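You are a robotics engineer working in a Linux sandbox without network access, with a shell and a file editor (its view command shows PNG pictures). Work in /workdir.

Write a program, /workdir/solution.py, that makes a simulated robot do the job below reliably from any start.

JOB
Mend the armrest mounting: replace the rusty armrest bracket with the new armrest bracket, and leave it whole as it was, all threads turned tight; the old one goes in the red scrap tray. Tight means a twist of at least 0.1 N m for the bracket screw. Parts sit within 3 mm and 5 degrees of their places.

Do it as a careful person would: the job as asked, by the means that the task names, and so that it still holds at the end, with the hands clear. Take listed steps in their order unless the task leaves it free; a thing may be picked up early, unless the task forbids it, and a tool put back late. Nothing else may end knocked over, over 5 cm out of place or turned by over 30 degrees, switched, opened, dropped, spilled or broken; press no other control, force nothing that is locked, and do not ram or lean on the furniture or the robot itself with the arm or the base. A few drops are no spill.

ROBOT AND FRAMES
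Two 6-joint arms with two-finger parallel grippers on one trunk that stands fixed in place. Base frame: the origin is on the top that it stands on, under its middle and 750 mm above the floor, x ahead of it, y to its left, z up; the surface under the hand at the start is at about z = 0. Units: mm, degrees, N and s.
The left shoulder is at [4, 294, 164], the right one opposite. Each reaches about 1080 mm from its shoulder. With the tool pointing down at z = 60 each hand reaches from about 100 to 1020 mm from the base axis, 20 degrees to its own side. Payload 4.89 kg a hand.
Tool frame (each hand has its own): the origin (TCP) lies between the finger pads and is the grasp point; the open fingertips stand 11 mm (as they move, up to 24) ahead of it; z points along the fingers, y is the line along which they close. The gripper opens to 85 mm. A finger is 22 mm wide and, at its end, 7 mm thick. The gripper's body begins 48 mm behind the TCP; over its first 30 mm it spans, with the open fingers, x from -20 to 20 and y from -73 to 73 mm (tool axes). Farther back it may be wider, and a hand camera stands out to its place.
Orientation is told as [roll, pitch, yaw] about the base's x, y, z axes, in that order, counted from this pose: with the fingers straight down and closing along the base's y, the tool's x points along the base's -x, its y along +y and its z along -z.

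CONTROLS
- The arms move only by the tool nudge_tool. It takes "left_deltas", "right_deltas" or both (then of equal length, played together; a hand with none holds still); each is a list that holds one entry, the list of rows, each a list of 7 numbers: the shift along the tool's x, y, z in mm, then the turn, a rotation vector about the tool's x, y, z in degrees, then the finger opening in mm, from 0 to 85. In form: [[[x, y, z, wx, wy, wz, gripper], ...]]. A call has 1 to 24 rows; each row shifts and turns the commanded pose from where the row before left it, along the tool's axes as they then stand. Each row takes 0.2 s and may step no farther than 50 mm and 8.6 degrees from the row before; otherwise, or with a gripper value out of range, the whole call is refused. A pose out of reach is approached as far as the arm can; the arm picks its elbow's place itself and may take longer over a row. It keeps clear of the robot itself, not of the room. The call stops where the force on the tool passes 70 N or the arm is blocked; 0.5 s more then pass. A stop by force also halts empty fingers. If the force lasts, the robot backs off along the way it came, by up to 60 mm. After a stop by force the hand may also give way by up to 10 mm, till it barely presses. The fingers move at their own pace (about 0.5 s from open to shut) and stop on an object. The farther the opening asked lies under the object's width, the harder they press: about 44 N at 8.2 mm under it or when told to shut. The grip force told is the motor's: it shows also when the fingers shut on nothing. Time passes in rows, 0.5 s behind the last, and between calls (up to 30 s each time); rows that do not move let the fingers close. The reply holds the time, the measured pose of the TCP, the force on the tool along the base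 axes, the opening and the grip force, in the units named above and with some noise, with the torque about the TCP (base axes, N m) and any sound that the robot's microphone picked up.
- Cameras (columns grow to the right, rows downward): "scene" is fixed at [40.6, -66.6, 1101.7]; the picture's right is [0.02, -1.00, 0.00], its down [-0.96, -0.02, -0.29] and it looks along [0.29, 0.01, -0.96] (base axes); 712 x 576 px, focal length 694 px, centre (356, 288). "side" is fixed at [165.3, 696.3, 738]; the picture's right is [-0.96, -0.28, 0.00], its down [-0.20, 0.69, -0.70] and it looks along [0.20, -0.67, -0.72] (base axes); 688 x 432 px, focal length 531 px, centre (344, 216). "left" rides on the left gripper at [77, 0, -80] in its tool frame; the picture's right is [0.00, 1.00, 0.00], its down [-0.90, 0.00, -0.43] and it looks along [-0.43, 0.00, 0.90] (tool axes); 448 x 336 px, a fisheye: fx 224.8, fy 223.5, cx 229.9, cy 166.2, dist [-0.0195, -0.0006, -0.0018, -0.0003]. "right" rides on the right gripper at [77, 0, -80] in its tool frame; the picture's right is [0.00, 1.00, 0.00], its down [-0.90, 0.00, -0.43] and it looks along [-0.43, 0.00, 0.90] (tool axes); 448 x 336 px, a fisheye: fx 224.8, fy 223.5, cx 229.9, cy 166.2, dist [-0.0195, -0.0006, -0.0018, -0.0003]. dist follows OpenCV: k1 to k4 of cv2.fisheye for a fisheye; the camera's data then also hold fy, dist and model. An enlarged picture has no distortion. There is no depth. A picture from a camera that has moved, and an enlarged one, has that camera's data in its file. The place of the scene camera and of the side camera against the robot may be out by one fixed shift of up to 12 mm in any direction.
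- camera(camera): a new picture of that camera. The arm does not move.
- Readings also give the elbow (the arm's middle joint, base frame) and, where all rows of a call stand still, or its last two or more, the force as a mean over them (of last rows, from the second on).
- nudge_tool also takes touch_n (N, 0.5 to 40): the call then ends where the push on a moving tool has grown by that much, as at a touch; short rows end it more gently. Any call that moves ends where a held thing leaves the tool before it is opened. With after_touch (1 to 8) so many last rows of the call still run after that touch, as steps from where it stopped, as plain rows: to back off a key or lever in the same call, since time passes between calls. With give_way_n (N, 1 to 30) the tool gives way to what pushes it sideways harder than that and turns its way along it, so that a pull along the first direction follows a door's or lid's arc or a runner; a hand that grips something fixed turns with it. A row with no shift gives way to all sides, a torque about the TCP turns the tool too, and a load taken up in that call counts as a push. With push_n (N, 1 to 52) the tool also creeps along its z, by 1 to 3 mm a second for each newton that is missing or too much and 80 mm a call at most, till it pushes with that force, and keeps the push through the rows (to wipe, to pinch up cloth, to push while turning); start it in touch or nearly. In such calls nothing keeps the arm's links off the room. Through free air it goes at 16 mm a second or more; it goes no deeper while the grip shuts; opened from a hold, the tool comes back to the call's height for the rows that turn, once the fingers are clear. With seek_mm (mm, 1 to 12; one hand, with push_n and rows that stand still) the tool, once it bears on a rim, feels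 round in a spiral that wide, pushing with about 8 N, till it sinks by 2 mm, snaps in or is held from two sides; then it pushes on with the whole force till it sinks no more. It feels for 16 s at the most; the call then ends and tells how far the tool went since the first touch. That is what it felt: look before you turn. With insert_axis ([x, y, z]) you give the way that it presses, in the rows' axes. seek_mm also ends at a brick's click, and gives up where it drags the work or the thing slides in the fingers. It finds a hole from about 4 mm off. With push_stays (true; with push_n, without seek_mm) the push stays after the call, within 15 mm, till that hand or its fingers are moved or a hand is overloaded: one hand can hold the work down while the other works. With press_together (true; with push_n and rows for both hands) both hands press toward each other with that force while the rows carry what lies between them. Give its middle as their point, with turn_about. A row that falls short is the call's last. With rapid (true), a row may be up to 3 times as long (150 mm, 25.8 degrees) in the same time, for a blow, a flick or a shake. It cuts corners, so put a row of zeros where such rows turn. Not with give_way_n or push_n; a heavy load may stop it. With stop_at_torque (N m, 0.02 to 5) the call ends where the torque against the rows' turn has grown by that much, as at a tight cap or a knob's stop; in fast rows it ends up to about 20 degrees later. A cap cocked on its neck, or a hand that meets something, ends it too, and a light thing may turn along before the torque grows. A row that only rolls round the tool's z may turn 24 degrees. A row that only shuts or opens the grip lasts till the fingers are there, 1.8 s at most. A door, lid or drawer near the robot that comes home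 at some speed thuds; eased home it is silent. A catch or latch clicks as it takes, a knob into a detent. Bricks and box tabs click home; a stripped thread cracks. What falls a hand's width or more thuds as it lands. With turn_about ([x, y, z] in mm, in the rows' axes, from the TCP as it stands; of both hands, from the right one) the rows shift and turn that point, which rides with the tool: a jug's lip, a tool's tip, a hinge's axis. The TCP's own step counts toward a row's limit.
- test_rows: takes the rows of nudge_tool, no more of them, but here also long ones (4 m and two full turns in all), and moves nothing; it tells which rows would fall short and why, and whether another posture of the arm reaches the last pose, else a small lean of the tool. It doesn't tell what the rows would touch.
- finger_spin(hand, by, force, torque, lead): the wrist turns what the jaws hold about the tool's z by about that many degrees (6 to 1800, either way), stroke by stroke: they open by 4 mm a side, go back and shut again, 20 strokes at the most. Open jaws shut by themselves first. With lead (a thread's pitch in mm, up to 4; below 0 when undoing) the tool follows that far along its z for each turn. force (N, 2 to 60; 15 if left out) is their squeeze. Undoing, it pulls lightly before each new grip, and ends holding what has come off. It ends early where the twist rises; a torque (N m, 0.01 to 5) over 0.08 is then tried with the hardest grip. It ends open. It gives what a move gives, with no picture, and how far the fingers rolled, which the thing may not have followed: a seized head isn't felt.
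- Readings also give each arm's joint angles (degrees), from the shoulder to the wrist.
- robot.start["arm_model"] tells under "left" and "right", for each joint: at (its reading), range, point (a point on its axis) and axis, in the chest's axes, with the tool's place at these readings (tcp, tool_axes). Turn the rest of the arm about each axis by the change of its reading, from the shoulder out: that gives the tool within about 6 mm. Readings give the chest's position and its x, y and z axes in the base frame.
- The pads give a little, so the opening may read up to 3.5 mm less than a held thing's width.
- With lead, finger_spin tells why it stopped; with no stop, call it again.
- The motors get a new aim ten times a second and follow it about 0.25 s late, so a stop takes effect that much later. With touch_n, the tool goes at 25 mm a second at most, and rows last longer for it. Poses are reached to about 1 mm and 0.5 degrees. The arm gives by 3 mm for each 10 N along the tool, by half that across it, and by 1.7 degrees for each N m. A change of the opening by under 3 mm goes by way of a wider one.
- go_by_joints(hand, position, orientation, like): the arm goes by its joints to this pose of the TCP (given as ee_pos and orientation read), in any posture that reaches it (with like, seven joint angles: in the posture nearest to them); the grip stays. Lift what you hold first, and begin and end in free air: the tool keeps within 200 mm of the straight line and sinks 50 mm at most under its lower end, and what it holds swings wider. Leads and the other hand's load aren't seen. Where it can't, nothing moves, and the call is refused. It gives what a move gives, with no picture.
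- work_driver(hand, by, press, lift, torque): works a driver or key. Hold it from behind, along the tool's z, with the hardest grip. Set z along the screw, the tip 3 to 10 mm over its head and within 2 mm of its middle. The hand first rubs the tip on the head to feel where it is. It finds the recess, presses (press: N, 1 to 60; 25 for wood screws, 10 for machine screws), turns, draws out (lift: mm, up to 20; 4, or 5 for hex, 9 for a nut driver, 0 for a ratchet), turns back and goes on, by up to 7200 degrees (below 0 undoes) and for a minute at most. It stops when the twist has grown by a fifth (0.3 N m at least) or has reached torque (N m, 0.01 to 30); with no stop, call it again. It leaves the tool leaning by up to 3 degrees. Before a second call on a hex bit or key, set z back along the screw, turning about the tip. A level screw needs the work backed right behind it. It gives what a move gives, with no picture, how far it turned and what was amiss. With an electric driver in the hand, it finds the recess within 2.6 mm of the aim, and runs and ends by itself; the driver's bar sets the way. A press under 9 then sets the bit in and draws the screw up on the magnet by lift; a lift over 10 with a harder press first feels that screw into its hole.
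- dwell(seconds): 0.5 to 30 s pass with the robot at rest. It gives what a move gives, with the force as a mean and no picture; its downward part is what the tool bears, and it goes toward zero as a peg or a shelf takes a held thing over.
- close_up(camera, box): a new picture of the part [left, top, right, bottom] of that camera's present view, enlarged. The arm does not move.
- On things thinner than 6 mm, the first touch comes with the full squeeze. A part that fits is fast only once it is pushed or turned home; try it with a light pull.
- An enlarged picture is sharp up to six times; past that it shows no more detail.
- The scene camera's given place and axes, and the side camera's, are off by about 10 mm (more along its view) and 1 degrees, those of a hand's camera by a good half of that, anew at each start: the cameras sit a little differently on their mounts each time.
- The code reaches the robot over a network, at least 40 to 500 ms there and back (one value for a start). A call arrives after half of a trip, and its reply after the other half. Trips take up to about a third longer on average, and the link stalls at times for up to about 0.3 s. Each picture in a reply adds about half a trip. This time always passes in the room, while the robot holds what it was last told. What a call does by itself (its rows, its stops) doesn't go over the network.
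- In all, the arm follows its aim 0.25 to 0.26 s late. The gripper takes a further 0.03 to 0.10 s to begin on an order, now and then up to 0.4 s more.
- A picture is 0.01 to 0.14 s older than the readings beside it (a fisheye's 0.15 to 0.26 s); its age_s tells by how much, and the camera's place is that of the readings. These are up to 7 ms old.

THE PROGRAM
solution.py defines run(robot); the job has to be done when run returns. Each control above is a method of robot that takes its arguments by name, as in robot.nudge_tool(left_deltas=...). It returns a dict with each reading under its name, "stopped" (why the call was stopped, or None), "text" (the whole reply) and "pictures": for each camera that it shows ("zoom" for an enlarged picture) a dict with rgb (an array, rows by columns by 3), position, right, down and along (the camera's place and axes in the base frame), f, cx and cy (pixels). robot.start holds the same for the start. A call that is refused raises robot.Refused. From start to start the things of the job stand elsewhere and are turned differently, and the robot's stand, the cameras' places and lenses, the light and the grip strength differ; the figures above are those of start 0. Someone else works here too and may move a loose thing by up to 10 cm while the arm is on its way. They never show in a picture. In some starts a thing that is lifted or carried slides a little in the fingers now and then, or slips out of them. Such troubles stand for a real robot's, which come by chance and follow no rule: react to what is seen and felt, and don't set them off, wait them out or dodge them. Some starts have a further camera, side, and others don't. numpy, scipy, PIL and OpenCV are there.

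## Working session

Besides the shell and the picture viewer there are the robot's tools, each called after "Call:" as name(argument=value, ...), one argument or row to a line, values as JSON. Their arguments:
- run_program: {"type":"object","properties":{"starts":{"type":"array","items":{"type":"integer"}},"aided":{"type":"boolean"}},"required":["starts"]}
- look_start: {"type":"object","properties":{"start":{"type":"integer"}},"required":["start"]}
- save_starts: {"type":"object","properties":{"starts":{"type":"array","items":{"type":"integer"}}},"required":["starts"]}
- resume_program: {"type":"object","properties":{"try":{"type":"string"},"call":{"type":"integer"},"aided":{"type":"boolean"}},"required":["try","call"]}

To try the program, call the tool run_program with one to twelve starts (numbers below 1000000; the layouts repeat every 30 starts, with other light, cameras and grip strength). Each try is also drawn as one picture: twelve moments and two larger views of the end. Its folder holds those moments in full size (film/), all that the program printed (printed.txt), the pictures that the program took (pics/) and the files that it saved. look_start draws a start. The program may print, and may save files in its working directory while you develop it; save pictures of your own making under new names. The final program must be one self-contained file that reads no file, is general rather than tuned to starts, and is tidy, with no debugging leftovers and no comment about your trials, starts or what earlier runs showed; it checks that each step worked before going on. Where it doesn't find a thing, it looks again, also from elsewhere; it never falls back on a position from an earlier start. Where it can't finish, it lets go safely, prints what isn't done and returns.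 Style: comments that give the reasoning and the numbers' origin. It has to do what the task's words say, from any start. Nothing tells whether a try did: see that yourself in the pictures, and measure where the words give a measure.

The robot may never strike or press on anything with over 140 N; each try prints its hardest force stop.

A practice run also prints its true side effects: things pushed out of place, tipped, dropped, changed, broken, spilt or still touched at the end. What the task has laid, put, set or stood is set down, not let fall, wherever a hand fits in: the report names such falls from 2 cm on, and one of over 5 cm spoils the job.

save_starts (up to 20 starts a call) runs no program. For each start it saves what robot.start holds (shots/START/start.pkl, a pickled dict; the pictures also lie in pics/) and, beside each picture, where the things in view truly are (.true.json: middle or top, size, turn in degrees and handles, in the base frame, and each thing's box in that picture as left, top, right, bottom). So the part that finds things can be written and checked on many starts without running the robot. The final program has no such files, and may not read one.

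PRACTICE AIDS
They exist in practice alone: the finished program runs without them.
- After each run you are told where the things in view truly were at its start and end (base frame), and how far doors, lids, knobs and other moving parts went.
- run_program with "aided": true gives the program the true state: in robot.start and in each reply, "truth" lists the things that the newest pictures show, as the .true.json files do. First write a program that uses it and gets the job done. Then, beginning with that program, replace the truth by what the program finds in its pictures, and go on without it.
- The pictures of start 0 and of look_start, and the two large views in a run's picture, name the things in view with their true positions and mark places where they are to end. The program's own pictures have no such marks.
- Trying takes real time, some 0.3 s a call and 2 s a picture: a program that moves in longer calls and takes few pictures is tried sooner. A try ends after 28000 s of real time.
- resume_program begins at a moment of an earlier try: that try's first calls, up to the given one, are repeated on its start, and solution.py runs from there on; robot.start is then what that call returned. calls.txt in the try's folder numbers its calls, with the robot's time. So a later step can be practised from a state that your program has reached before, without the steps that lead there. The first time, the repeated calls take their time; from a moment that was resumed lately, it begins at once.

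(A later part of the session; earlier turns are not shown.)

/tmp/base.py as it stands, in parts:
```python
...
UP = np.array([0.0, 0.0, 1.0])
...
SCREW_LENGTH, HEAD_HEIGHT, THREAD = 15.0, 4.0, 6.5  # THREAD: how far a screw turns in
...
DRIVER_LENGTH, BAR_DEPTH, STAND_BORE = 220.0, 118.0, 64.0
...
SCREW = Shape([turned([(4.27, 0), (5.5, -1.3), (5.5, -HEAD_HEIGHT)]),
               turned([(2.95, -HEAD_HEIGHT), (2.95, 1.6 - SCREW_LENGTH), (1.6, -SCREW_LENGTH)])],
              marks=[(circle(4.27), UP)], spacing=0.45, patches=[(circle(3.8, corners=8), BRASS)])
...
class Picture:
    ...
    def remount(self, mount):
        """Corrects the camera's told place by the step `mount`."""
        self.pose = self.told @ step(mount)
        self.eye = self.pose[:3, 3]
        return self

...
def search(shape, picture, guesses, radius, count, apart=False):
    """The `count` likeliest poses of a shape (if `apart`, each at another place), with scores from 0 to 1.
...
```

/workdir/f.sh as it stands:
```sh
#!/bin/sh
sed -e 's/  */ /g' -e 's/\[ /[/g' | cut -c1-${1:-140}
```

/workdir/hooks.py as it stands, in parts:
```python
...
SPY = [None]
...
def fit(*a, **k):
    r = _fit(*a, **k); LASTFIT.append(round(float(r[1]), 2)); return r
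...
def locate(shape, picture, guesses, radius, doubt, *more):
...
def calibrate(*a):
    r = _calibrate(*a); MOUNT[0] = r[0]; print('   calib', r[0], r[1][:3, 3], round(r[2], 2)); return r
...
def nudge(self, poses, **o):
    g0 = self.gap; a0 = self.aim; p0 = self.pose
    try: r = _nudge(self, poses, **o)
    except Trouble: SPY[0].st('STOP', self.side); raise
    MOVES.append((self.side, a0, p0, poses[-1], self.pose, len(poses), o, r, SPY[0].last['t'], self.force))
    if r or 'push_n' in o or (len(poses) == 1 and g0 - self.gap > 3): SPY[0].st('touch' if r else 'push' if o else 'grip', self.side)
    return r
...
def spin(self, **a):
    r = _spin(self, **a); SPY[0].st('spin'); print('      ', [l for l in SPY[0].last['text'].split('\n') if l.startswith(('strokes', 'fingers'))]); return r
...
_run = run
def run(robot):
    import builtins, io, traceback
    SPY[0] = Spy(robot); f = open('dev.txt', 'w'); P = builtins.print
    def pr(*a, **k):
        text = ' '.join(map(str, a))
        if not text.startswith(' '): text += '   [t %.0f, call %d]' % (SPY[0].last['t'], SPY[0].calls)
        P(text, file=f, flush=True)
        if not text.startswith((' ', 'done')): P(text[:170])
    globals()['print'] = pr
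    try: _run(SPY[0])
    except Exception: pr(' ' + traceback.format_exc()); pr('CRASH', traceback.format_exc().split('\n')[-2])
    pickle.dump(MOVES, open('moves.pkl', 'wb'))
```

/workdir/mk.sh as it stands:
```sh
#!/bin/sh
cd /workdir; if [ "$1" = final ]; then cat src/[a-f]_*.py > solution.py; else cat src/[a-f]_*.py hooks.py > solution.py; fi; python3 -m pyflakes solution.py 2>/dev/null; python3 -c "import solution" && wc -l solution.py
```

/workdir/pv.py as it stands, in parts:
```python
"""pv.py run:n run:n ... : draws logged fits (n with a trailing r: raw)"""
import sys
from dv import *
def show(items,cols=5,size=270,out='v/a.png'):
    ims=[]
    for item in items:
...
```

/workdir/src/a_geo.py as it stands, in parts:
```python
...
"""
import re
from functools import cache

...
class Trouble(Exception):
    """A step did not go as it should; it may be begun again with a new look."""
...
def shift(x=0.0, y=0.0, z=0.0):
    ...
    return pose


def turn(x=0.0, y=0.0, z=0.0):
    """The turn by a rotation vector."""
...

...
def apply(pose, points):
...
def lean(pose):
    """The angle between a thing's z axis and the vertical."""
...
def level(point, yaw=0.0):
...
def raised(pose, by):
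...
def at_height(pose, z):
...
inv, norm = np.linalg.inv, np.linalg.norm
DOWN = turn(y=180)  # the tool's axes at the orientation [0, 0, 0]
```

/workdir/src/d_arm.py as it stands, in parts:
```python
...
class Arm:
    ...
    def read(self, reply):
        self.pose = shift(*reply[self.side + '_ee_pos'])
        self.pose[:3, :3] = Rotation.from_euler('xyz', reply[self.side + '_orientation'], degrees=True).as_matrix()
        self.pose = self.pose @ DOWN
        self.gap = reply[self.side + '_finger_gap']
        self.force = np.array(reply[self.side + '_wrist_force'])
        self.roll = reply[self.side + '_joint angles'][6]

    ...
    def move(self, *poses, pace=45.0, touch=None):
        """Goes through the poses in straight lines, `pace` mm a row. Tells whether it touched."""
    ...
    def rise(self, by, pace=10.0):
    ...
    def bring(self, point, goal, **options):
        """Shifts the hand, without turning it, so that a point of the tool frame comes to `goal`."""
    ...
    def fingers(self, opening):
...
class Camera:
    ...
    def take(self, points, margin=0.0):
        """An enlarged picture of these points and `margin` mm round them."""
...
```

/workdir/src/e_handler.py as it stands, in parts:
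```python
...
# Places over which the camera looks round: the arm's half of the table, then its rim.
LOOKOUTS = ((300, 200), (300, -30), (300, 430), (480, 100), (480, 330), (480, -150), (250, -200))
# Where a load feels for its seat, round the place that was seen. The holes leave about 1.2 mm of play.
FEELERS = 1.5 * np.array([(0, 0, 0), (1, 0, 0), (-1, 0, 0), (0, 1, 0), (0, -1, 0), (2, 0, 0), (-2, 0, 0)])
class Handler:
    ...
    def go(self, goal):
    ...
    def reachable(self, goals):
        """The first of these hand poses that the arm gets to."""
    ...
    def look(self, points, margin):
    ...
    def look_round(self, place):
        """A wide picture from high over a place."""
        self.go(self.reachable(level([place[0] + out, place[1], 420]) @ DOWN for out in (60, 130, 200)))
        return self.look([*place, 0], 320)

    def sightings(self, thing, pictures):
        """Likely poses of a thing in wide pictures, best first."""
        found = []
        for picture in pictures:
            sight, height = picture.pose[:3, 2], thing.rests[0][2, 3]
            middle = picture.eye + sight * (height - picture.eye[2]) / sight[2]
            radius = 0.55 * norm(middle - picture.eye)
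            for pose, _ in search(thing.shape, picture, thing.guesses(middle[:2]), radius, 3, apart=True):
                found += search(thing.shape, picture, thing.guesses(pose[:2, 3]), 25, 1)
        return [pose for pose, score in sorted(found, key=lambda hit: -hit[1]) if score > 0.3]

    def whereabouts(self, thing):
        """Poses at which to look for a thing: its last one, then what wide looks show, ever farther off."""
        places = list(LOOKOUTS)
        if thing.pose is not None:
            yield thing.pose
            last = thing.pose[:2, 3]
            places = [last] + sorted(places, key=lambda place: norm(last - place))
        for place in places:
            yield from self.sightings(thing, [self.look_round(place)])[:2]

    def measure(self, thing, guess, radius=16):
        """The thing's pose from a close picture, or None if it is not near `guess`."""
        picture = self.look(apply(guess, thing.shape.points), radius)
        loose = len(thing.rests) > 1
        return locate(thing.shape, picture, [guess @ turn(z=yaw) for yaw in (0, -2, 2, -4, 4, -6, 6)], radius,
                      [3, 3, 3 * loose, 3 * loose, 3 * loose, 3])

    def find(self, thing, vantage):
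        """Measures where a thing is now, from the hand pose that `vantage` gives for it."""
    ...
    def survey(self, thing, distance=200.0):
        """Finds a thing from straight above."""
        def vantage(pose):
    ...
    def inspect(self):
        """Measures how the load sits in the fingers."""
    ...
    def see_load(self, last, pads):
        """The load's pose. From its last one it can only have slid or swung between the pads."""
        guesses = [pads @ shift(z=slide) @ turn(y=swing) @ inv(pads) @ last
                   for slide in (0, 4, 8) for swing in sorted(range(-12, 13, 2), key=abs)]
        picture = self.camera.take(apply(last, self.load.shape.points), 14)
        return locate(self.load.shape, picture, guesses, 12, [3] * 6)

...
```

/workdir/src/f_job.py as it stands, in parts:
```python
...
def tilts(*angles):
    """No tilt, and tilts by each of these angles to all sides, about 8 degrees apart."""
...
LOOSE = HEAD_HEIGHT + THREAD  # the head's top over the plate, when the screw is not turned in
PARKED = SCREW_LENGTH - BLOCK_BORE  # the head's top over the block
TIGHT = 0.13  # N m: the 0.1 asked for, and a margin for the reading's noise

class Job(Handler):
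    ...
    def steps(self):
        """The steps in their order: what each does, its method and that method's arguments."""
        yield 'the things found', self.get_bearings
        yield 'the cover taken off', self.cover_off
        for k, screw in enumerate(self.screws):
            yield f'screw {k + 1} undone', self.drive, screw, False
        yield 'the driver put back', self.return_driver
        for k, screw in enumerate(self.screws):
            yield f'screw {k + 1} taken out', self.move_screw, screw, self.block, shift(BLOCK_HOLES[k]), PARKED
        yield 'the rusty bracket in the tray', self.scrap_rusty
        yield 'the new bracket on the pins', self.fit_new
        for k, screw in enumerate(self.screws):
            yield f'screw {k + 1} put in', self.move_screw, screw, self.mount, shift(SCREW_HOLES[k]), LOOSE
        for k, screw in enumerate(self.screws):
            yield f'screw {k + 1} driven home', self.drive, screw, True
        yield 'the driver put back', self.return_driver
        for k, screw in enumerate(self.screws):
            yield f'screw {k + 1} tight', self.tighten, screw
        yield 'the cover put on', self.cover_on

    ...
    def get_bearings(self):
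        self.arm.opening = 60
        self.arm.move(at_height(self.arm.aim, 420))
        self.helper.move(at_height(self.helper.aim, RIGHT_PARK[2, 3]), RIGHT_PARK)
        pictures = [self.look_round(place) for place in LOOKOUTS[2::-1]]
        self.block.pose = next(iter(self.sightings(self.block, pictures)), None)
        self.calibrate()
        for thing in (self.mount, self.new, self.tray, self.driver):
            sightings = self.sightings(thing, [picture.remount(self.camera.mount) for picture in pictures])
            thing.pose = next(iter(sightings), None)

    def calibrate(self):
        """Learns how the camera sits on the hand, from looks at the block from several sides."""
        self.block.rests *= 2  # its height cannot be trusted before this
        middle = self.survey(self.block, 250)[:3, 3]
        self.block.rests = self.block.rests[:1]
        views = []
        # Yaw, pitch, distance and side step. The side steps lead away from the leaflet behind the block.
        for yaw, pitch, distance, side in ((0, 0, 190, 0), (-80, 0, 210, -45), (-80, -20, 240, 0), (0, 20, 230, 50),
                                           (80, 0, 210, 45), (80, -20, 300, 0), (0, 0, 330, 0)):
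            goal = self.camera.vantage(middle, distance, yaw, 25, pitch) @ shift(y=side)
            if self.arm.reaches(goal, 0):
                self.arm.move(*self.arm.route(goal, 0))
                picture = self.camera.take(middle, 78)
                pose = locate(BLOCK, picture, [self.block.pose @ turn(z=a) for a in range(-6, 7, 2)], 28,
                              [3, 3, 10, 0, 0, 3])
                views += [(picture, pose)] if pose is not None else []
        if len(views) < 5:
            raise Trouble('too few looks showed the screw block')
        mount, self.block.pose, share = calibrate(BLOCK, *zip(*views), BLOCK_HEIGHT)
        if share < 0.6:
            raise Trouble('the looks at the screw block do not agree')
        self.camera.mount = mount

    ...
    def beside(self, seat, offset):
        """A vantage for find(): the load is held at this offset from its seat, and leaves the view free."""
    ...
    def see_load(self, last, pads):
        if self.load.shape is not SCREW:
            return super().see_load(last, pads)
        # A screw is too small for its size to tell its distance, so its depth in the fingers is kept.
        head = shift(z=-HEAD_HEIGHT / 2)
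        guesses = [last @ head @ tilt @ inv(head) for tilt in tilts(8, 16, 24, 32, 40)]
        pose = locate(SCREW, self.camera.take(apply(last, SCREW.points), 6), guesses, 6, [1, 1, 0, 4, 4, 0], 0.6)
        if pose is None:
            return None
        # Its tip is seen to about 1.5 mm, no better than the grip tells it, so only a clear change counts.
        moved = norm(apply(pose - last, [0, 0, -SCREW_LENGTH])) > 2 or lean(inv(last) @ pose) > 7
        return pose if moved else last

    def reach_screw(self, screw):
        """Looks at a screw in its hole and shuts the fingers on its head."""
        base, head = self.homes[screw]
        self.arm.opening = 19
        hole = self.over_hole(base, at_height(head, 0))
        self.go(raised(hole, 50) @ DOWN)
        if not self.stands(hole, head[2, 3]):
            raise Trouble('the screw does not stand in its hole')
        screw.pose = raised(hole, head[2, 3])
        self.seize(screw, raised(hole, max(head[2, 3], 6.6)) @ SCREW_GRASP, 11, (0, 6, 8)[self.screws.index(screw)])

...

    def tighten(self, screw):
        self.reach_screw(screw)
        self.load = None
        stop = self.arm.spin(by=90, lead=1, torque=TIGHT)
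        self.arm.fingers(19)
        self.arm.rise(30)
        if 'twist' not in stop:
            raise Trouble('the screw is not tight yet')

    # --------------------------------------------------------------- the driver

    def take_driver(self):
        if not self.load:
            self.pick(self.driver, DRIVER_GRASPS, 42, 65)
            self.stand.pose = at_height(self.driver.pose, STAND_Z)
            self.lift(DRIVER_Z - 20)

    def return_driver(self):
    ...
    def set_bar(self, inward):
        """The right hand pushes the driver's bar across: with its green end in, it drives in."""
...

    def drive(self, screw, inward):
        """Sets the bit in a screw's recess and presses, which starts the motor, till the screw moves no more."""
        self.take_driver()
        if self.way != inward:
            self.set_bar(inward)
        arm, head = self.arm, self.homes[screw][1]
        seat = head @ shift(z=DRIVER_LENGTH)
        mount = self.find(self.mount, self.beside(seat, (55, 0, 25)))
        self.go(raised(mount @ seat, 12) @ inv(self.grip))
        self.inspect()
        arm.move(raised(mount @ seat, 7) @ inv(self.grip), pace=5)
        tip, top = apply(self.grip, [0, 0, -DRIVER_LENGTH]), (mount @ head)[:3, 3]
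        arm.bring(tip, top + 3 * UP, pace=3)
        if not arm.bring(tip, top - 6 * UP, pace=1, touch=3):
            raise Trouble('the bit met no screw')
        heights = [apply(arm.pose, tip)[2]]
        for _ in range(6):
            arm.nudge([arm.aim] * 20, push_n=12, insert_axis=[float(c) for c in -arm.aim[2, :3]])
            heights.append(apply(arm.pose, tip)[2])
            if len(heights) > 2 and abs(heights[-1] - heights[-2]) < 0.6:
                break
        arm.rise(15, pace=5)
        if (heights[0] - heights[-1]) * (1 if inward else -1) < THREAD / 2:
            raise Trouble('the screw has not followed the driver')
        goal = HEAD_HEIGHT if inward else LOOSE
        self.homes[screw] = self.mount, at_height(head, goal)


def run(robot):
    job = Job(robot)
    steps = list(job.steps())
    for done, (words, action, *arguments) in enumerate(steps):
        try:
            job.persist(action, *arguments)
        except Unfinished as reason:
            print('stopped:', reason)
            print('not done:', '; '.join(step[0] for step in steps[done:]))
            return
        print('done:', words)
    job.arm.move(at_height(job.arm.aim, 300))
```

View /workdir/start0/pics/000_side.png

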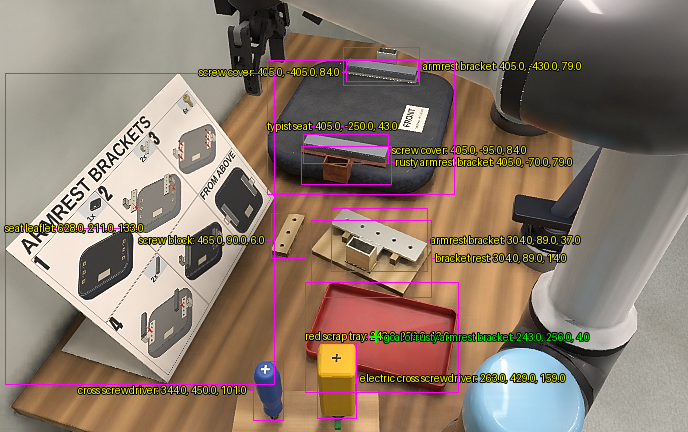

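```bash
cd /workdir; cp -r src /tmp/src_031; python3 - <<'EOF'
import re
def sub(f, a, b):
    s = open(f).read(); assert s.count(a) == 1, (f, s.count(a), a); open(f, 'w').write(s.replace(a, b))
sub('src/a_geo.py', 'import re\n', '')
D='src/d_arm.py'
sub(D, """        self.force = np.array(reply[self.side + '_wrist_force'])
""", """        self.force, self.torque = np.array(reply[self.side + '_wrist_force']), np.array(reply[self.side + '_ft_torque'])
""")
E='src/e_handler.py'
sub(E, "LOOKOUTS = ((300, 200), (300, -30), (300, 430), (480, 100), (480, 330), (480, -150), (250, -200))",
       "LOOKOUTS = ((330, 180), (330, -30), (285, 450), (460, 100), (460, 400), (460, -150), (250, -200))")
sub(E, """        self.go(self.reachable(level([place[0] + out, place[1], 420]) @ DOWN for out in (60, 130, 200)))
        return self.look([*place, 0], 320)
""", """        # Hand and load stay 300 mm up, over the drivers and the leaflet.
        goal = self.camera.vantage([*place, 0], max(505, self.height() + 270), slant=LOOK_SLANT)
        self.go(self.reachable(shift(out) @ goal for out in (0, 60, 120, 180)))
        return self.look([*place, 0], 330)
""")
sub(E, """# Where a load feels""", """LOOK_SLANT = 8.0  # the middle of the free view, between the picture's edge and the fingertips
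# Where a load feels""")
sub(E, """    def sightings(self, thing, pictures):
        \"\"\"Likely poses of a thing in wide pictures, best first.\"\"\"
        found = []
        for picture in pictures:
            sight, height = picture.pose[:3, 2], thing.rests[0][2, 3]
            middle = picture.eye + sight * (height - picture.eye[2]) / sight[2]
            radius = 0.55 * norm(middle - picture.eye)
            for pose, _ in search(thing.shape, picture, thing.guesses(middle[:2]), radius, 3, apart=True):
                found += search(thing.shape, picture, thing.guesses(pose[:2, 3]), 25, 1)
        return [pose for pose, score in sorted(found, key=lambda hit: -hit[1]) if score > 0.3]
""", """    def sight(self, thing, picture):
        \"\"\"The pose of a thing in the wide picture just taken, or None.

        The leaflet shows look-alikes, so a find counts only if an enlarged picture bears it out.
        \"\"\"
        depth = picture.eye[2] - thing.rests[0][2, 3]
        middle = picture.eye[:2] + [depth * np.tan(np.radians(LOOK_SLANT)), 0]
        found = []
        for pose, _ in search(thing.shape, picture, thing.guesses(middle), 0.6 * depth, 4, apart=True):
            found += search(thing.shape, picture, thing.guesses(pose[:2, 3]), 25, 1)
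        for guess, score in sorted(found, key=lambda hit: -hit[1])[:3]:
            pose = self.measure(thing, guess, 0.6) if score > 0.3 else None
            if pose is not None:
                return pose
        return None
""")
sub(E, """            yield from self.sightings(thing, [self.look_round(place)])[:2]

    def measure(self, thing, guess, radius=16):
        \"\"\"The thing's pose from a close picture, or None if it is not near `guess`.\"\"\"
        picture = self.look(apply(guess, thing.shape.points), radius)
        loose = len(thing.rests) > 1
        return locate(thing.shape, picture, [guess @ turn(z=yaw) for yaw in (0, -2, 2, -4, 4, -6, 6)], radius,
                      [3, 3, 3 * loose, 3 * loose, 3 * loose, 3])
""", """            pose = self.sight(thing, self.look_round(place))
            if pose is not None:
                yield pose

    def measure(self, thing, guess, least=0.5):
        \"\"\"The thing's pose from an enlarged picture, or None if it is not within 16 mm of `guess`.\"\"\"
        picture = self.look(apply(guess, thing.shape.points), 16)
        # A thing's known height tells its distance better than its size does, but only to a calibrated camera.
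        loose = len(thing.rests) > 1
        doubt = [3, 3, 3 * loose if self.camera.mount.any() else 8, 3 * loose, 3 * loose, 3]
        return locate(thing.shape, picture, [guess @ turn(z=yaw) for yaw in (0, -2, 2, -4, 4, -6, 6)], 16, doubt, least)
""")
F='src/f_job.py'
sub(F, """        pictures = [self.look_round(place) for place in LOOKOUTS[2::-1]]
        self.block.pose = next(iter(self.sightings(self.block, pictures)), None)
        self.calibrate()
        for thing in (self.mount, self.new, self.tray, self.driver):
            sightings = self.sightings(thing, [picture.remount(self.camera.mount) for picture in pictures])
            thing.pose = next(iter(sightings), None)
""", """        if not self.camera.mount.any():
            self.calibrate()
        # Everything is found before anything is undone, and while the hand is empty and its view free.
        things = self.mount, self.new, self.tray, self.driver
        for place in LOOKOUTS:
            missing = [thing for thing in things if thing.pose is None]
            if not missing:
                return
            picture = self.look_round(place)
            for thing in missing:
                thing.pose = self.sight(thing, picture)
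        if any(thing.pose is None for thing in things):
            raise Trouble('not seen: ' + ', '.join(thing.name for thing in things if thing.pose is None))
""")
sub(F, """        self.block.rests *= 2  # its height cannot be trusted before this
        middle = self.survey(self.block, 250)[:3, 3]
        self.block.rests = self.block.rests[:1]
""", """        middle = self.survey(self.block, 250)[:3, 3]
""")
sub(F, """        head = shift(z=-HEAD_HEIGHT / 2)
        guesses = [last @ head @ tilt @ inv(head) for tilt in tilts(8, 16, 24, 32, 40)]
        pose = locate(SCREW, self.camera.take(apply(last, SCREW.points), 6), guesses, 6, [1, 1, 0, 4, 4, 0], 0.6)
        if pose is None:
            return None
        # Its tip is seen to about 1.5 mm, no better than the grip tells it, so only a clear change counts.
        moved = norm(apply(pose - last, [0, 0, -SCREW_LENGTH])) > 2 or lean(inv(last) @ pose) > 7
        return pose if moved else last
""", """        # Its tip is seen to about 1.5 mm, no better than the grip tells it, so only a clear change counts.
        picture, head = self.camera.take(apply(last, SCREW.points), 6), shift(z=-HEAD_HEIGHT / 2)
        near, share = fit(SCREW, picture, last, [1, 1, 0, 1.5, 1.5, 0])
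        pose = near if share > 0.55 else None
        if share < 0.72:
            guesses = [last @ head @ tilt @ inv(head) for tilt in tilts(8, 16, 24, 32, 40)]
            other = locate(SCREW, picture, guesses, 6, [1, 1, 0, 4, 4, 0], max(0.6, share + 0.12))
            pose = pose if other is None else other
        if pose is None:
            return None
        moved = norm(apply(pose - last, [0, 0, -SCREW_LENGTH])) > 2 or lean(inv(last) @ pose) > 7
        return pose if moved else last
""")
sub(F, "11, (0, 6, 8)[self.screws.index(screw)])", "11, 5)")
sub(F, """        for k, screw in enumerate(self.screws):
            yield f'screw {k + 1} driven home', self.drive, screw, True
        yield 'the driver put back', self.return_driver
        for k, screw in enumerate(self.screws):
            yield f'screw {k + 1} tight', self.tighten, screw
""", """        for k, screw in enumerate(self.screws):
            yield f'screw {k + 1} driven tight', self.drive, screw, True
        yield 'the driver put back', self.return_driver
""")
s=open(F).read()
i=s.index("    def drive(self, screw, inward):"); j=s.index("def run(robot):")
s=s[:i]+'''    def drive(self, screw, inward):
        """Sets the bit in a screw's recess and presses, which starts the motor, till the screw moves no more."""
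        self.take_driver()
        if self.way != inward:
            self.set_bar(inward)
        arm, head = self.arm, self.homes[screw][1]
        seat = head @ shift(z=DRIVER_LENGTH)
        mount = self.find(self.mount, self.beside(seat, (55, 0, 25)))
        self.go(raised(mount @ seat, 12) @ inv(self.grip))
        self.inspect()
        arm.move(raised(mount @ seat, 7) @ inv(self.grip), pace=5)
        tip, top = apply(self.grip, [0, 0, -DRIVER_LENGTH]), (mount @ head)[:3, 3]
        arm.bring(tip, top + 3 * UP, pace=3)
        self.homes[screw] = self.mount, at_height(head, LOOSE)  # as high as it may stand from now on
        if not arm.bring(tip, top - (head[2, 3] + 2) * UP, pace=1, touch=3):
            raise Trouble('the bit met no screw')
        stopped = self.drive_in() if inward else self.drive_out()
        risen = apply(arm.pose, tip)[2] - mount[2, 3] + RECESS - HEAD_HEIGHT
        arm.rise(15, pace=5)
        if not (risen < THREAD / 3 if inward else risen > THREAD * 2 / 3):
            raise Trouble('the screw has not followed the driver')
        if not stopped:
            raise Trouble('the screw has not come to its stop')
        self.homes[screw] = self.mount, at_height(head, HEAD_HEIGHT if inward else LOOSE)

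    def drive_out(self):
        """Keeps a steady push while the screw rises. Tells whether it has ceased to rise."""
        arm, heights = self.arm, []
        for _ in range(6):
            arm.nudge([arm.aim] * 20, push_n=12, insert_axis=[float(c) for c in -arm.aim[2, :3]])
            heights.append(arm.pose[2, 3])
            if len(heights) > 1 and abs(heights[-1] - heights[-2]) < 0.6:
                return True
        return False

    def drive_in(self):
        """Follows the screw down a millimetre at a time. Tells whether the wrist felt it come tight.

        The motor runs from a push of 7 N on and the arm gives, so the screw sets the pace. Once it
        is home, a harder or longer push only makes the bit jump out of the recess and hammer.
        """
        arm = self.arm
        idle_force, idle_torque = arm.force[2], arm.torque[2]
        for _ in range(15):
            arm.nudge([raised(arm.aim, -0.25 * row) for row in (1, 2, 3, 4)])
            if arm.torque[2] - idle_torque > TIGHT:
                return True
            if arm.force[2] - idle_force > 15:
                break
        return False


'''+s[j:]
s=s.replace("TIGHT = 0.13  # N m: the 0.1 asked for, and a margin for the reading's noise","TIGHT = 0.2  # N m: the 0.1 asked for, and a margin for the noise of two readings\nRECESS = 2.0  # how deep the bit sits in a head")
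i=s.index("    def tighten(self, screw):"); j=s.index("    # --------------------------------------------------------------- the driver")
s=s[:i]+s[j:]
open(F,'w').write(s)
sub(E, """                   for slide in (0, 4, 8) for swing in sorted(range(-12, 13, 2), key=abs)]""", """                   for slide in (0, 4, -4, 8, -8) for swing in sorted(range(-12, 13, 2), key=abs)]""")
EOF
cat >> hooks.py <<'EOF'
_drive_in = Job.drive_in
def drive_in(self):
    n = len(MOVES); r = _drive_in(self); print('      in:', ' '.join('%.1f/%.0f' % (m[4][2, 3], m[9][2]) for m in MOVES[n:]), 'T', self.arm.torque, r); return r
Job.drive_in = drive_in
CHECK = True
_cover_on = Job.cover_on
def cover_on(self):
    global CHECK
    if CHECK:
        CHECK = False
        for screw in self.screws:
            self.reach_screw(screw); self.load = None; self.arm.spin(by=60, lead=1, torque=0.13); self.arm.fingers(19); self.arm.rise(30)
            print('      yaw', [(t['centre'], t['yaw']) for t in SPY[0].truth or [] if t['name'] == 'bracket screw'])
    return _cover_on(self)
Job.cover_on = cover_on
EOF
./mk.sh
```

```text
1319 solution.py
```

Call:
run_program(
  starts=[15,27],
  aided=true,
)

```text
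start 15: the program ran to its end; ended at 725 s after 500 calls; force stops 0; side effects: none; picture: runs/034_start15/film.png
truly, at the start (base frame, mm): armrest bracket middle [185.0, 214.0, 37.0], turned -93.0 degrees; armrest bracket middle [305.0, -330.0, 79.0], turned 90.0 degrees; screw cover middle [305.0, 5.0, 84.0], turned -90.0 degrees; screw cover middle [305.0, -305.0, 84.0], turned -90.0 degrees; rusty armrest bracket middle [305.0, 30.0, 79.0], turned -90.0 degrees; scrap top [294.0, 383.0, 4.0], turned -88.0 degrees; seat leaflet middle [530.0, 314.0, 133.0], turned -90.0 degrees; screw block middle [365.0, 190.0, 6.0], turned -90.0 degrees; typist seat middle [305.0, -150.0, 43.0], turned -90.0 degrees; red scrap tray middle [294.0, 383.0, 13.0], turned -88.0 degrees; cross screwdriver middle [343.0, 562.0, 101.0], turned 1.0 degrees
truly, at the end (base frame, mm): armrest bracket middle [305.0, 31.0, 79.0], turned -90.0 degrees; armrest bracket middle [305.0, -329.0, 79.0], turned 90.0 degrees; screw cover middle [305.0, 6.0, 85.0], turned -90.0 degrees; screw cover middle [305.0, -304.0, 84.0], turned -90.0 degrees; rusty armrest bracket middle [293.0, 392.0, 21.0], turned 92.0 degrees; scrap top [294.0, 383.0, 4.0], turned -88.0 degrees; typist seat middle [305.0, -149.0, 43.0], turned -90.0 degrees; screw block middle [365.0, 190.0, 6.0], turned -90.0 degrees; bracket rest middle [185.0, 214.0, 14.0], turned -93.0 degrees; seat leaflet middle [530.0, 314.0, 133.0], turned -90.0 degrees
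truly, parts that move: way bar (green end pushed in: it drives in; red: o slides from -5 (shut) to 5 (open) mm: -5 at the start, -5 to 5 on the way, 5 at the end; electric cross screwdriver shaft turns from 0 (shut) to 360 (open) degrees: 0 at the start, 0 to 14929 on the way, 7721.2 at the end
trouble: the fingers shut to 4 mm, not on the screw   [t 648, call 434]
trouble: the cover stopped 9.8 mm short of its place   [t 694, call 473]

start 27: the program ran to its end; ended at 914 s after 538 calls; force stops 0; side effects: none; picture: runs/034_start27/film.png
truly, at the start (base frame, mm): armrest bracket middle [233.0, 224.0, 37.0], turned -91.0 degrees; armrest bracket middle [355.0, -330.0, 79.0], turned 90.0 degrees; screw cover middle [355.0, 5.0, 84.0], turned -90.0 degrees; screw cover middle [355.0, -305.0, 84.0], turned -90.0 degrees; rusty armrest bracket middle [355.0, 30.0, 79.0], turned -90.0 degrees; scrap top [256.0, 392.0, 4.0], turned -91.0 degrees; seat leaflet middle [573.0, 389.0, 133.0], turned -91.0 degrees; typist seat middle [355.0, -150.0, 43.0], turned -90.0 degrees; screw block middle [415.0, 190.0, 6.0], turned -90.0 degrees; cross screwdriver middle [261.0, 546.0, 101.0], turned 2.0 degrees; red scrap tray middle [256.0, 392.0, 13.0], turned -91.0 degrees; bracket rest middle [233.0, 224.0, 14.0], turned -91.0 degrees
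truly, at the end (base frame, mm): armrest bracket middle [356.0, 31.0, 79.0], turned -90.0 degrees; armrest bracket middle [355.0, -329.0, 79.0], turned 90.0 degrees; screw cover middle [355.0, 6.0, 85.0], turned -90.0 degrees; screw cover middle [355.0, -304.0, 84.0], turned -90.0 degrees; rusty armrest bracket middle [266.0, 379.0, 21.0], turned -92.0 degrees; scrap top [256.0, 392.0, 4.0], turned -91.0 degrees; typist seat middle [355.0, -149.0, 43.0], turned -90.0 degrees; screw block middle [415.0, 190.0, 6.0], turned -90.0 degrees; bracket rest middle [233.0, 224.0, 14.0], turned -91.0 degrees
truly, parts that move: way bar (green end pushed in: it drives in; red: o slides from -5 (shut) to 5 (open) mm: -5 at the start, -5 to 5 on the way, 5 at the end; electric cross screwdriver shaft turns from 0 (shut) to 360 (open) degrees: 0 at the start, 0 to 15613.9 on the way, 6274.5 at the end
trouble: the screw has not come to its stop   [t 618, call 353]
trouble: the screw has not come to its stop   [t 643, call 368]
trouble: the screw has not come to its stop   [t 739, call 427]
trouble: the fingers shut to 1 mm, not on the screw   [t 810, call 465]
trouble: the cover stopped 14.3 mm short of its place   [t 865, call 504]
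trouble: stopped in row 7 (left hand): the held thing left the tool; the commanded pose is now the measured one   [t 870, call 506]
```

```bash
cd /workdir; for r in 034_start15 034_start27; do head -24 runs/$r/dev.txt | ./f.sh 110; grep -A100 "screw 3 put in" runs/$r/dev.txt | grep -v "NEW OK" | ./f.sh 150; done
```

```text
 p002 BLOCK OK [359.2 182. 6.8] -89.4 [0.95, 0.95] [1.0] err [-5.8 -8. -5.2] tilt 0/0
 p003 BLOCK OK [360.4 184.1 7.4] -89.4 [0.93, 0.93] [1.0] err [-4.6 -5.9 -4.6] tilt 0/0
 p004 BLOCK OK [360.5 184.5 7.3] -89.3 [0.46, 0.93] [1.0] err [-4.5 -5.5 -4.7] tilt 0/0
 p005 BLOCK OK [359.5 195. 6.8] -89.5 [0.31, 0.94] [1.0] err [-5.5 5. -5.2] tilt 0/0
 p006 BLOCK OK [359. 195.3 9.6] -89.4 [0.2, 1.0] [1.0] err [-6. 5.3 -2.4] tilt 0/0
 p007 BLOCK OK [362.4 184.5 6. ] -89.2 [0.99, 0.99] [1.0] err [-2.6 -5.5 -6. ] tilt 0/0
 p008 BLOCK OK [369.9 184. 7.9] -89.5 [0.25, 0.91] [1.0] err [4.9 -6. -4.1] tilt 0/0
 p009 BLOCK OK [370. 182.1 9.2] -89.4 [0.19, 1.0] [1.0] err [5. -7.9 -2.8] tilt 0/0
 p010 BLOCK OK [360. 184. 6.3] -89.3 [1.0, 1.0] [1.0] err [-5. -6. -5.7] tilt 0/0
 calib [4.3 5.7 -2. -0.3 0.2 0.6] [365.6 189.9 12. ] 0.93
 p012 COVERED OK [305.9 4.2 75. ] -0.0 [0.94, 0.94] [1.0, 1.0] err [0.9 -0.8 0. ] tilt 0/0
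 p013 NEW OK [184.5 188.3 32.3] -2.8 [0.89, 0.89] [1.0, 1.0] err [0.8 -0.7 -1.2] tilt 0/1
 p014 TRAY NONE [294.9 380.8 25. ] 2.9 [0.59, 0.59] [1.0] 
 p015 TRAY OK [295.4 379.7 25. ] 2.3 [0.6, 0.62] [1.0] 
 p018 DRIVER OK [260.1 562.1 226. ] 1.5 [0.83, 0.83] [1.0] err [0.1 1.1 0. ] tilt None/0
done: the things found [t 51, call 44]
 p019 COVERED OK [305.4 5.5 75. ] 0.1 [0.97, 0.97] [1.0, 1.0] err [0.3 0.5 0. ] tilt 0/0
 p020 COVER OK [305.5 5. 74.2] 0.1 [1.0, 1.0] [1.0] err [0.4 -0.1 -1.3] tilt 0/1
 grip t 64.2 [304.4, 4.5, 99.6] [0.4, -0.1, -0.3] F [-2.0, 4.2, 2.1] T [0.1, 0.02, 0.03] gap 32.1 
 > heard: pop t 65.9
 p021 COVER OK [345.7 -105.8 83.5] 0.1 [0.91, 0.91] [1.0] err [0.8 0.4 -1. ] tilt 1/1
 touch t 72.7 [344.4, -104.0, 95.8] [0.9, 0.6, -0.3] F [-0.5, 0.1, -0.9] T [0.0, -0.02, 0.0] gap 31.6 
 release: off [-1. 0.8 0.7 -0.2 0.3 -0. ]
done: the cover taken off [t 75, call 64]
done: screw 3 put in [t 455, call 316]
 p072 DRIVER OK [262.3 562. 226. ] 1.8 [0.76, 0.76] [1.0] err [3.3 1. 0. ] tilt None/0
 grip t 467.3 [260.8, 560.8, 206.8] [-0.1, 0.2, 2.0] F [0.0, 0.2, 0.1] T [0.01, 0.0, 0.0] gap 42.0 
 p073 DRIVER OK [420.9 41.1 448.2] 45.6 [0.83, 0.96] [1.0] err [0.4 0.4 1.2] tilt None/2
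 > heard: click t 489.3
 p077 DRIVER OK [242. 7.6 312.9] -0.3 [0.86, 0.98] [1.0] err [1.2 -0.4 1. ] tilt None/0
 touch t 505.5 [235.4, 4.9, 292.9] [0.1, -1.4, 0.2] F [0.7, 0.8, -2.0] T [0.11, -0.06, 0.02] gap 42.0 
 in: 292.6/-1 292.6/4 292.3/2 292.2/4 291.7/3 290.8/5 290.4/4 289.7/6 288.4/5 287.6/5 286.9/4 285.3/5 285.3/5 285.0/7 T [0.1 -0.1 0.5] True
done: screw 1 driven tight [t 527, call 358]
 p079 DRIVER OK [305.2 8.2 317. ] 0.4 [0.98, 0.98] [1.0] err [0.9 0. 1. ] tilt None/0
 touch t 535.4 [301.8, 4.9, 291.8] [-0.1, -1.1, 0.2] F [0.4, -0.8, -3.5] T [-0.04, 0.0, 0.02] gap 42.0 
 in: 291.9/-2 292.1/-3 292.1/0 291.9/4 291.0/4 290.1/6 289.2/4 288.6/6 287.6/4 286.4/3 285.6/4 285.0/3 284.8/7 T [-0.1 0.1 0.5] True
done: screw 2 driven tight [t 555, call 379]
 p081 DRIVER OK [372.8 8.8 318.9] 0.4 [0.97, 0.97] [1.0] err [0.6 -0.1 1. ] tilt None/0
 touch t 564.2 [368.1, 4.6, 291.5] [0.0, -1.2, -0.3] F [-0.2, 1.7, -2.8] T [0.04, 0.03, 0.01] gap 42.0 
 in: 291.3/0 291.2/2 291.2/2 290.2/5 289.5/5 288.7/4 288.4/3 287.7/4 287.0/4 286.2/5 285.0/6 284.6/6 T [0.5 0. 0.5] True
done: screw 3 driven tight [t 583, call 399]
 p082 STAND OK [261.3 561. 70. ] 0.9 [0.94, 0.94] [1.0] err [0.3 -0.3 0. ] tilt 0/0
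 p083 DRIVER OK [261.4 560. 302.3] 1.2 [0.97, 0.97] [1.0] err [1. -0.4 1.3] tilt None/0
 touch t 606.9 [258.4, 562.2, 214.3] [-0.5, -1.2, 0.8] F [-0.6, -0.2, -3.0] T [-0.04, 0.11, 0.02] gap 42.0 
 release: off [0.1 1.1 1. -0. -0. 0.3]
done: the driver put back [t 610, call 415]
 p085 SCREW OK [239.2 5.6 79. ] -0.1 [0.88, 0.89] [1.0] err [0.5 -0.3 0.5] tilt 0/3
 grip t 624.0 [240.4, 5.5, 99.2] [0.3, -0.1, -0.1] F [-2.7, 7.4, 2.3] T [0.12, 0.04, 0.0] gap 10.4 
 spin t 635.4 [240.0, 5.2, 99.5] [0.1, -0.1, -18.2] F [0.0, -0.3, -0.1] T [-0.01, 0.0, 0.0] gap 16.3 t the wrist rose to the torque asked for
 ['fingers rolled: 2.0', 'strokes: 2']
 yaw [([239.0, 6.0, 71.0], -76.0)]
 p087 SCREW OK [305.2 5.8 79. ] -0.1 [0.81, 0.88] [1.0] err [0.6 0. 0.5] tilt 0/3
 grip t 648.1 [305.5, 5.4, 103.1] [-0.5, -0.4, 0.0] F [-0.7, 1.4, 7.1] T [0.09, 0.03, -0.01] gap 4.4 
trouble: the fingers shut to 4 mm, not on the screw [t 648, call 434]
 p088 COVER OK [344.8 -103.1 69. ] 0.0 [1.0, 1.0] [1.0] err [0.7 -0.1 -1.5] tilt 0/0
 grip t 659.1 [343.6, -103.6, 94.7] [0.3, -0.2, 0.4] F [0.1, -1.0, 0.6] T [-0.01, 0.01, 0.0] gap 31.7 
 p090 COVER OK [307.1 8.3 96.5] -0.1 [0.91, 0.91] [1.0] err [0.4 0.2 -2. ] tilt 1/2
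 touch t 672.0 [302.4, 5.5, 109.3] [-0.8, -1.8, 0.7] F [-0.5, 0.0, -0.3] T [0.08, 0.05, -0.07] gap 31.7 
 touch t 675.2 [305.7, 5.7, 111.0] [-0.9, -1.7, 0.8] F [0.0, 0.9, 0.6] T [-0.01, 0.03, 0.01] gap 31.7 
 touch t 678.8 [302.2, 6.5, 109.0] [-0.9, -1.8, 0.8] F [0.8, -0.6, -0.1] T [0.02, 0.01, 0.05] gap 31.7 
 touch t 682.1 [303.2, 7.3, 108.9] [-0.9, -1.7, 0.8] F [0.2, -0.2, 1.7] T [-0.01, 0.03, 0.05] gap 31.7 
 touch t 685.5 [303.5, 5.3, 109.4] [-0.8, -1.7, 0.7] F [0.2, 0.5, 1.1] T [0.02, 0.03, -0.01] gap 31.7 
 touch t 688.8 [306.7, 5.9, 111.8] [-0.9, -1.7, 0.8] F [0.4, 0.2, 0.8] T [0.0, 0.03, 0.03] gap 31.7 
 touch t 692.9 [300.2, 6.4, 110.9] [-0.9, -1.8, 0.8] F [0.7, 0.2, -0.8] T [-0.01, 0.02, 0.0] gap 31.7 
trouble: the cover stopped 9.8 mm short of its place [t 694, call 473]
 p092 COVER OK [307.1 9.6 100.1] 0.6 [0.96, 0.96] [1.0] err [-0. -0.4 -1.4] tilt 2/1
 touch t 705.7 [303.0, 6.3, 106.0] [-0.8, -1.1, 0.1] F [0.3, -1.6, -0.8] T [-0.02, -0.03, 0.02] gap 31.7 
 touch t 708.5 [304.6, 6.0, 108.1] [-0.7, -0.6, 0.4] F [-0.3, 0.6, 0.7] T [0.01, 0.04, 0.03] gap 31.7 
 touch t 711.8 [303.1, 6.1, 107.8] [-0.7, -1.1, 0.3] F [0.7, -0.6, -0.3] T [0.02, 0.0, 0.05] gap 31.7 
 touch t 715.6 [303.5, 6.5, 105.7] [-0.8, -1.2, 0.1] F [-0.1, 0.4, -1.0] T [0.0, -0.03, 0.0] gap 31.7 
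 touch t 719.0 [303.4, 5.8, 104.2] [-0.4, -1.1, 0.6] F [-0.4, 0.4, -0.4] T [0.0, 0.0, -0.01] gap 31.7 
 release: off [-0.3 -0.3 3.4 0.2 -0.3 0.2]
 p093 COVER OK [304.8 5.5 75.6] 0.4 [0.99, 0.99] [1.0] err [-0.3 -0.5 -0.9] tilt 0/1
done: the cover put on [t 723, call 499]
 p002 BLOCK OK [416.1 186.8 5.7] -89.9 [0.98, 0.98] [1.0] err [1.1 -3.2 -6.3] tilt 0/0
 p003 BLOCK OK [414.1 187.2 5.2] -90.0 [0.95, 0.95] [1.0] err [-0.9 -2.8 -6.8] tilt 0/0
 p004 BLOCK OK [414. 187.7 5.5] -89.9 [0.41, 0.88] [1.0] err [-1. -2.3 -6.5] tilt 0/0
 p005 BLOCK OK [412.6 191.6 5.6] -89.8 [0.42, 0.87] [1.0] err [-2.4 1.6 -6.4] tilt 0/0
 p006 BLOCK OK [412.5 193.1 6.5] -89.9 [0.26, 0.94] [1.0] err [-2.5 3.1 -5.5] tilt 0/0
 p007 BLOCK OK [416.4 187.5 5.7] -89.9 [1.0, 1.0] [1.0] err [1.4 -2.5 -6.3] tilt 0/0
 p008 BLOCK OK [418.1 188.4 5.8] -90.1 [0.32, 0.84] [1.0] err [3.1 -1.6 -6.2] tilt 0/0
 p009 BLOCK OK [417.7 187. 6.1] -89.9 [0.44, 1.0] [1.0] err [2.7 -3. -5.9] tilt 0/0
 p010 BLOCK OK [414.7 187.2 5.6] -89.9 [0.99, 0.99] [1.0] err [-0.3 -2.8 -6.4] tilt 0/0
 calib [2.6 5.3 -5.1 0.3 0. 0.2] [415.6 190.3 12. ] 0.9
 p012 COVERED OK [355.8 4.9 75. ] -0.1 [0.9, 0.9] [1.0, 1.0] err [0.9 -0.1 0. ] tilt 0/0
 p013 NEW OK [234.2 198.8 32.4] -0.7 [0.82, 0.83] [1.0, 1.0] err [1.5 -0.2 -0.8] tilt 0/1
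 p014 TRAY NONE [258.5 390.6 25. ] 0.1 [0.42, 0.57] [1.0] 
 p015 TRAY NONE [259.8 388.9 25. ] 0.1 [0.59, 0.59] [1.0] 
 p016 TRAY OK [257.9 391.4 25. ] -1.0 [0.72, 0.72] [1.0] 
 p019 DRIVER OK [178. 545.5 226. ] 1.2 [0.91, 0.91] [1.0] err [1. 1.5 0. ] tilt None/0
done: the things found [t 64, call 45]
 p020 COVERED OK [355.6 5.3 75. ] -0.1 [0.92, 0.92] [1.0, 1.0] err [0.7 0.3 0. ] tilt 0/0
 p021 COVER OK [355.5 5.5 74.5] -0.1 [1.0, 1.0] [1.0] err [0.5 0.5 -1. ] tilt 0/1
 > heard: pop t 79.8
 grip t 79.8 [354.9, 5.4, 100.2] [0.6, -0.5, 0.1] F [-1.4, -2.7, 0.7] T [-0.04, 0.07, 0.03] gap 31.6 
 p022 COVER OK [395.2 -104. 82.7] -0.0 [0.86, 0.89] [1.0] err [0.1 -0. 0.2] tilt 0/1
 touch t 90.8 [396.5, -105.6, 96.0] [0.0, 0.4, 0.1] F [-1.3, 0.0, -0.5] T [0.0, -0.06, 0.03] gap 31.6 
 release: off [1.1 -0.3 0.8 -0.2 -0.2 0. ]
done: screw 3 put in [t 536, call 312]
 p073 DRIVER OK [180.4 543.3 226. ] 1.6 [0.79, 0.79] [1.0] err [4.4 -0.7 0. ] tilt None/0
 grip t 551.5 [179.6, 544.4, 208.1] [-0.1, 10.0, 1.5] F [0.9, 0.0, 5.2] T [-0.1, -0.06, -0.02] gap 42.0 
 p074 DRIVER OK [420.4 40.7 448.3] 44.3 [0.89, 0.97] [1.0] err [0.5 0.2 0.4] tilt None/1
 > heard: click t 576.0
 p078 DRIVER OK [291.5 7.2 316.7] -0.2 [0.93, 0.93] [1.0] err [1. -0.2 0.7] tilt None/0
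 touch t 595.0 [288.9, 4.7, 285.2] [0.6, 8.9, 0.1] F [0.3, 0.4, -4.0] T [-0.03, -0.09, 0.01] gap 42.0 
 in: 284.9/-1 284.8/3 284.9/2 284.1/4 283.5/4 282.4/4 281.6/5 280.7/4 280.0/4 278.0/2 278.0/2 277.7/6 276.7/19 T [0. 0.2 0.1] False
trouble: the screw has not come to its stop [t 618, call 353]
 p080 DRIVER OK [288.5 7. 318.9] 0.1 [0.92, 0.92] [1.0] err [1.9 0.2 0.9] tilt None/1
 touch t 631.5 [290.6, 4.9, 277.1] [0.1, 10.3, -0.3] F [-0.1, 0.3, -3.6] T [-0.08, -0.05, 0.03] gap 42.0 
 in: 277.1/-0 277.0/2 276.6/3 277.2/4 276.8/11 275.9/13 T [0.2 0.1 0.1] False
trouble: the screw has not come to its stop [t 643, call 368]
 p082 DRIVER OK [289.7 6.3 319.2] 0.3 [0.93, 0.93] [1.0] err [1.8 0. 0.2] tilt None/1
 touch t 656.7 [289.9, 5.9, 275.9] [-0.3, 10.8, -0.7] F [-0.5, -0.2, -2.6] T [-0.07, -0.01, -0.01] gap 42.0 
 in: 275.7/-1 275.6/-0 274.7/11 274.7/3 274.4/7 T [-0.1 -0.1 0.5] True
done: screw 1 driven tight [t 666, call 382]
 p084 DRIVER OK [355.6 8. 317.3] 0.2 [0.95, 0.95] [1.0] err [1.4 0.3 0.3] tilt None/1
 touch t 677.3 [356.4, 7.1, 281.4] [-0.3, 11.8, -0.9] F [-0.5, 0.7, -2.9] T [-0.03, -0.03, -0.02] gap 42.1 
 in: 281.3/-0 281.2/3 281.2/3 280.8/4 280.0/4 279.1/3 278.4/5 277.1/3 276.5/6 275.3/5 274.3/5 273.8/-2 273.8/8 272.3/6 T [-0.3 0.1 0.3] True
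done: screw 2 driven tight [t 702, call 404]
 p086 DRIVER OK [423.4 5.8 320.6] -0.4 [0.86, 0.92] [1.0] err [1. 0.2 0.6] tilt None/1
 touch t 712.4 [422.5, 6.5, 279.7] [-0.1, 10.7, -0.9] F [0.3, -0.1, -2.4] T [-0.05, 0.05, -0.01] gap 42.1 
 in: 279.7/-2 279.1/-1 279.1/0 279.0/2 279.1/3 278.6/5 277.5/4 276.9/5 275.9/5 275.3/5 274.5/3 273.7/5 272.3/3 272.1/3 271.7/14 T [0.1 0.2 0.1] False
trouble: the screw has not come to its stop [t 739, call 427]
 p088 DRIVER OK [423.7 6. 316.3] -0.2 [0.93, 0.93] [1.0] err [1.5 0.1 0.3] tilt None/1
 touch t 751.6 [421.2, 4.4, 271.6] [0.5, 11.1, -0.4] F [0.5, -0.6, -3.4] T [0.0, -0.11, 0.0] gap 42.1 
 in: 271.6/-4 271.6/-0 271.5/-0 271.3/-2 271.2/5 T [0.1 -0.2 0.3] True
done: screw 3 driven tight [t 761, call 441]
 p089 STAND OK [177.8 543.5 70. ] 1.9 [1.0, 1.0] [1.0] err [0.8 -0.1 0. ] tilt 0/0
 p090 DRIVER OK [177.6 544. 303.6] 1.8 [0.86, 0.88] [1.0] err [5. -0.3 2.7] tilt None/2
 touch t 790.0 [174.5, 543.4, 201.2] [0.2, 12.3, 1.7] F [2.8, 0.1, -3.1] T [0.07, -0.37, 0.0] gap 42.1 
 release: off [-4.1 0.7 2.3 -0.2 -0.8 -0.1]
done: the driver put back [t 794, call 457]
 p092 SCREW OK [289.8 6.2 79. ] 0.1 [0.44, 0.79] [1.0] err [1.2 0.5 0.5] tilt 0/4
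 grip t 810.1 [290.6, 6.6, 103.1] [0.1, 0.0, -0.3] F [-1.6, 2.4, 8.4] T [0.26, 0.01, -0.02] gap 1.2 
trouble: the fingers shut to 1 mm, not on the screw [t 810, call 465]
 p093 COVER OK [397. -103.9 69.6] -0.2 [1.0, 1.0] [1.0] err [0.9 0.1 -0.9] tilt 0/1
 grip t 824.0 [396.8, -105.0, 95.6] [0.4, -0.6, -0.3] F [0.1, 0.0, -0.7] T [-0.03, -0.02, -0.02] gap 31.5 
 p095 COVER OK [358.2 7.2 103.9] -0.3 [0.86, 0.9] [1.0] err [-0.9 1.2 5.4] tilt 1/1
 touch t 838.0 [356.3, 5.1, 108.8] [0.2, 0.4, -0.3] F [-0.1, -0.4, 1.2] T [0.01, 0.02, -0.02] gap 31.5 
 touch t 841.5 [358.6, 5.0, 111.1] [0.2, 0.4, -0.4] F [-1.1, -0.5, 0.7] T [0.01, -0.04, -0.04] gap 31.5 
 touch t 848.2 [356.1, 5.6, 101.7] [0.2, 0.3, -0.3] F [-1.1, 0.5, 0.8] T [0.02, -0.07, 0.0] gap 31.5 
 touch t 851.8 [356.4, 5.9, 104.9] [0.2, 0.7, -0.6] F [-1.7, -0.3, 1.0] T [0.01, -0.01, 0.01] gap 31.5 
 touch t 855.5 [356.6, 5.2, 108.4] [0.7, 1.1, -0.2] F [-2.8, 2.1, 0.2] T [0.02, 0.08, 0.12] gap 31.5 
 touch t 859.3 [360.8, 5.4, 111.5] [0.5, 0.7, -0.7] F [0.0, 0.0, 0.5] T [0.01, 0.01, 0.03] gap 31.5 
 touch t 864.2 [355.7, 5.8, 108.4] [0.5, 0.3, -0.7] F [1.1, 0.8, -0.8] T [0.02, -0.01, 0.02] gap 31.5 
trouble: the cover stopped 14.3 mm short of its place [t 865, call 504]
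 STOP t 869.7 [418.1, -59.7, 162.0] [0.3, 0.7, -0.2] F [-0.1, -0.2, 0.4] T [-0.01, 0.0, 0.02] gap 0.2 e commanded pose is now the measured one
trouble: stopped in row 7 (left hand): the held thing left the tool; the commanded pose is now the measured one [t 870, call 506]
 p096 COVER OK [402.4 -43.4 69.3] -0.5 [0.13, 1.0] [1.0] err [0.3 0.5 -1.2] tilt 0/1
 grip t 883.0 [402.7, -44.4, 97.6] [0.7, 0.3, -0.5] F [-2.8, 2.3, 9.9] T [0.08, -0.22, 0.01] gap 31.8 
 p098 COVER OK [357.3 6.5 99.9] -0.2 [0.9, 0.9] [1.0] err [0.1 0.4 1.4] tilt 1/1
 touch t 896.5 [357.6, 6.8, 111.7] [-0.3, 1.5, -0.1] F [0.0, -0.6, -0.2] T [-0.07, 0.01, -0.01] gap 31.8 
 touch t 900.3 [358.9, 6.6, 112.8] [-0.2, 1.5, 0.0] F [-0.7, -0.3, 0.9] T [0.0, -0.01, 0.03] gap 31.8 
 touch t 906.7 [356.6, 6.5, 104.1] [-0.5, 1.1, -0.1] F [2.5, -3.2, 0.1] T [-0.04, -0.05, -0.05] gap 31.8 
 release: off [-1. -0.5 2.6 -0.1 -0.4 -0.2]
 p099 COVER OK [355.6 6.5 74.9] -0.2 [0.99, 0.99] [1.0] err [0.4 0.5 -1.6] tilt 0/1
done: the cover put on [t 912, call 537]
```

```bash
cd /workdir; python3 - <<'EOF'
from pv import *
show(['034_27:95','95r','98','034_15:90','034_27:14','99r'],3,420)
EOF
grep -n "nudge_tool\|close_up" runs/034_start15/calls.txt | sed -n '1,1p'; awk '$1>=450 && $1<=464' runs/034_start15/calls.txt
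```

```text
1:1 1.4 s nudge_tool
450 666.8 s close_up
451 668.2 s nudge_tool
452 669.0 s nudge_tool
453 670.8 s nudge_tool
454 672.0 s nudge_tool
455 672.8 s nudge_tool
456 673.8 s nudge_tool
457 675.2 s nudge_tool
458 676.0 s nudge_tool
459 677.0 s nudge_tool
460 678.8 s nudge_tool
461 679.6 s nudge_tool
462 680.4 s nudge_tool
463 682.1 s nudge_tool
464 683.0 s nudge_tool
```

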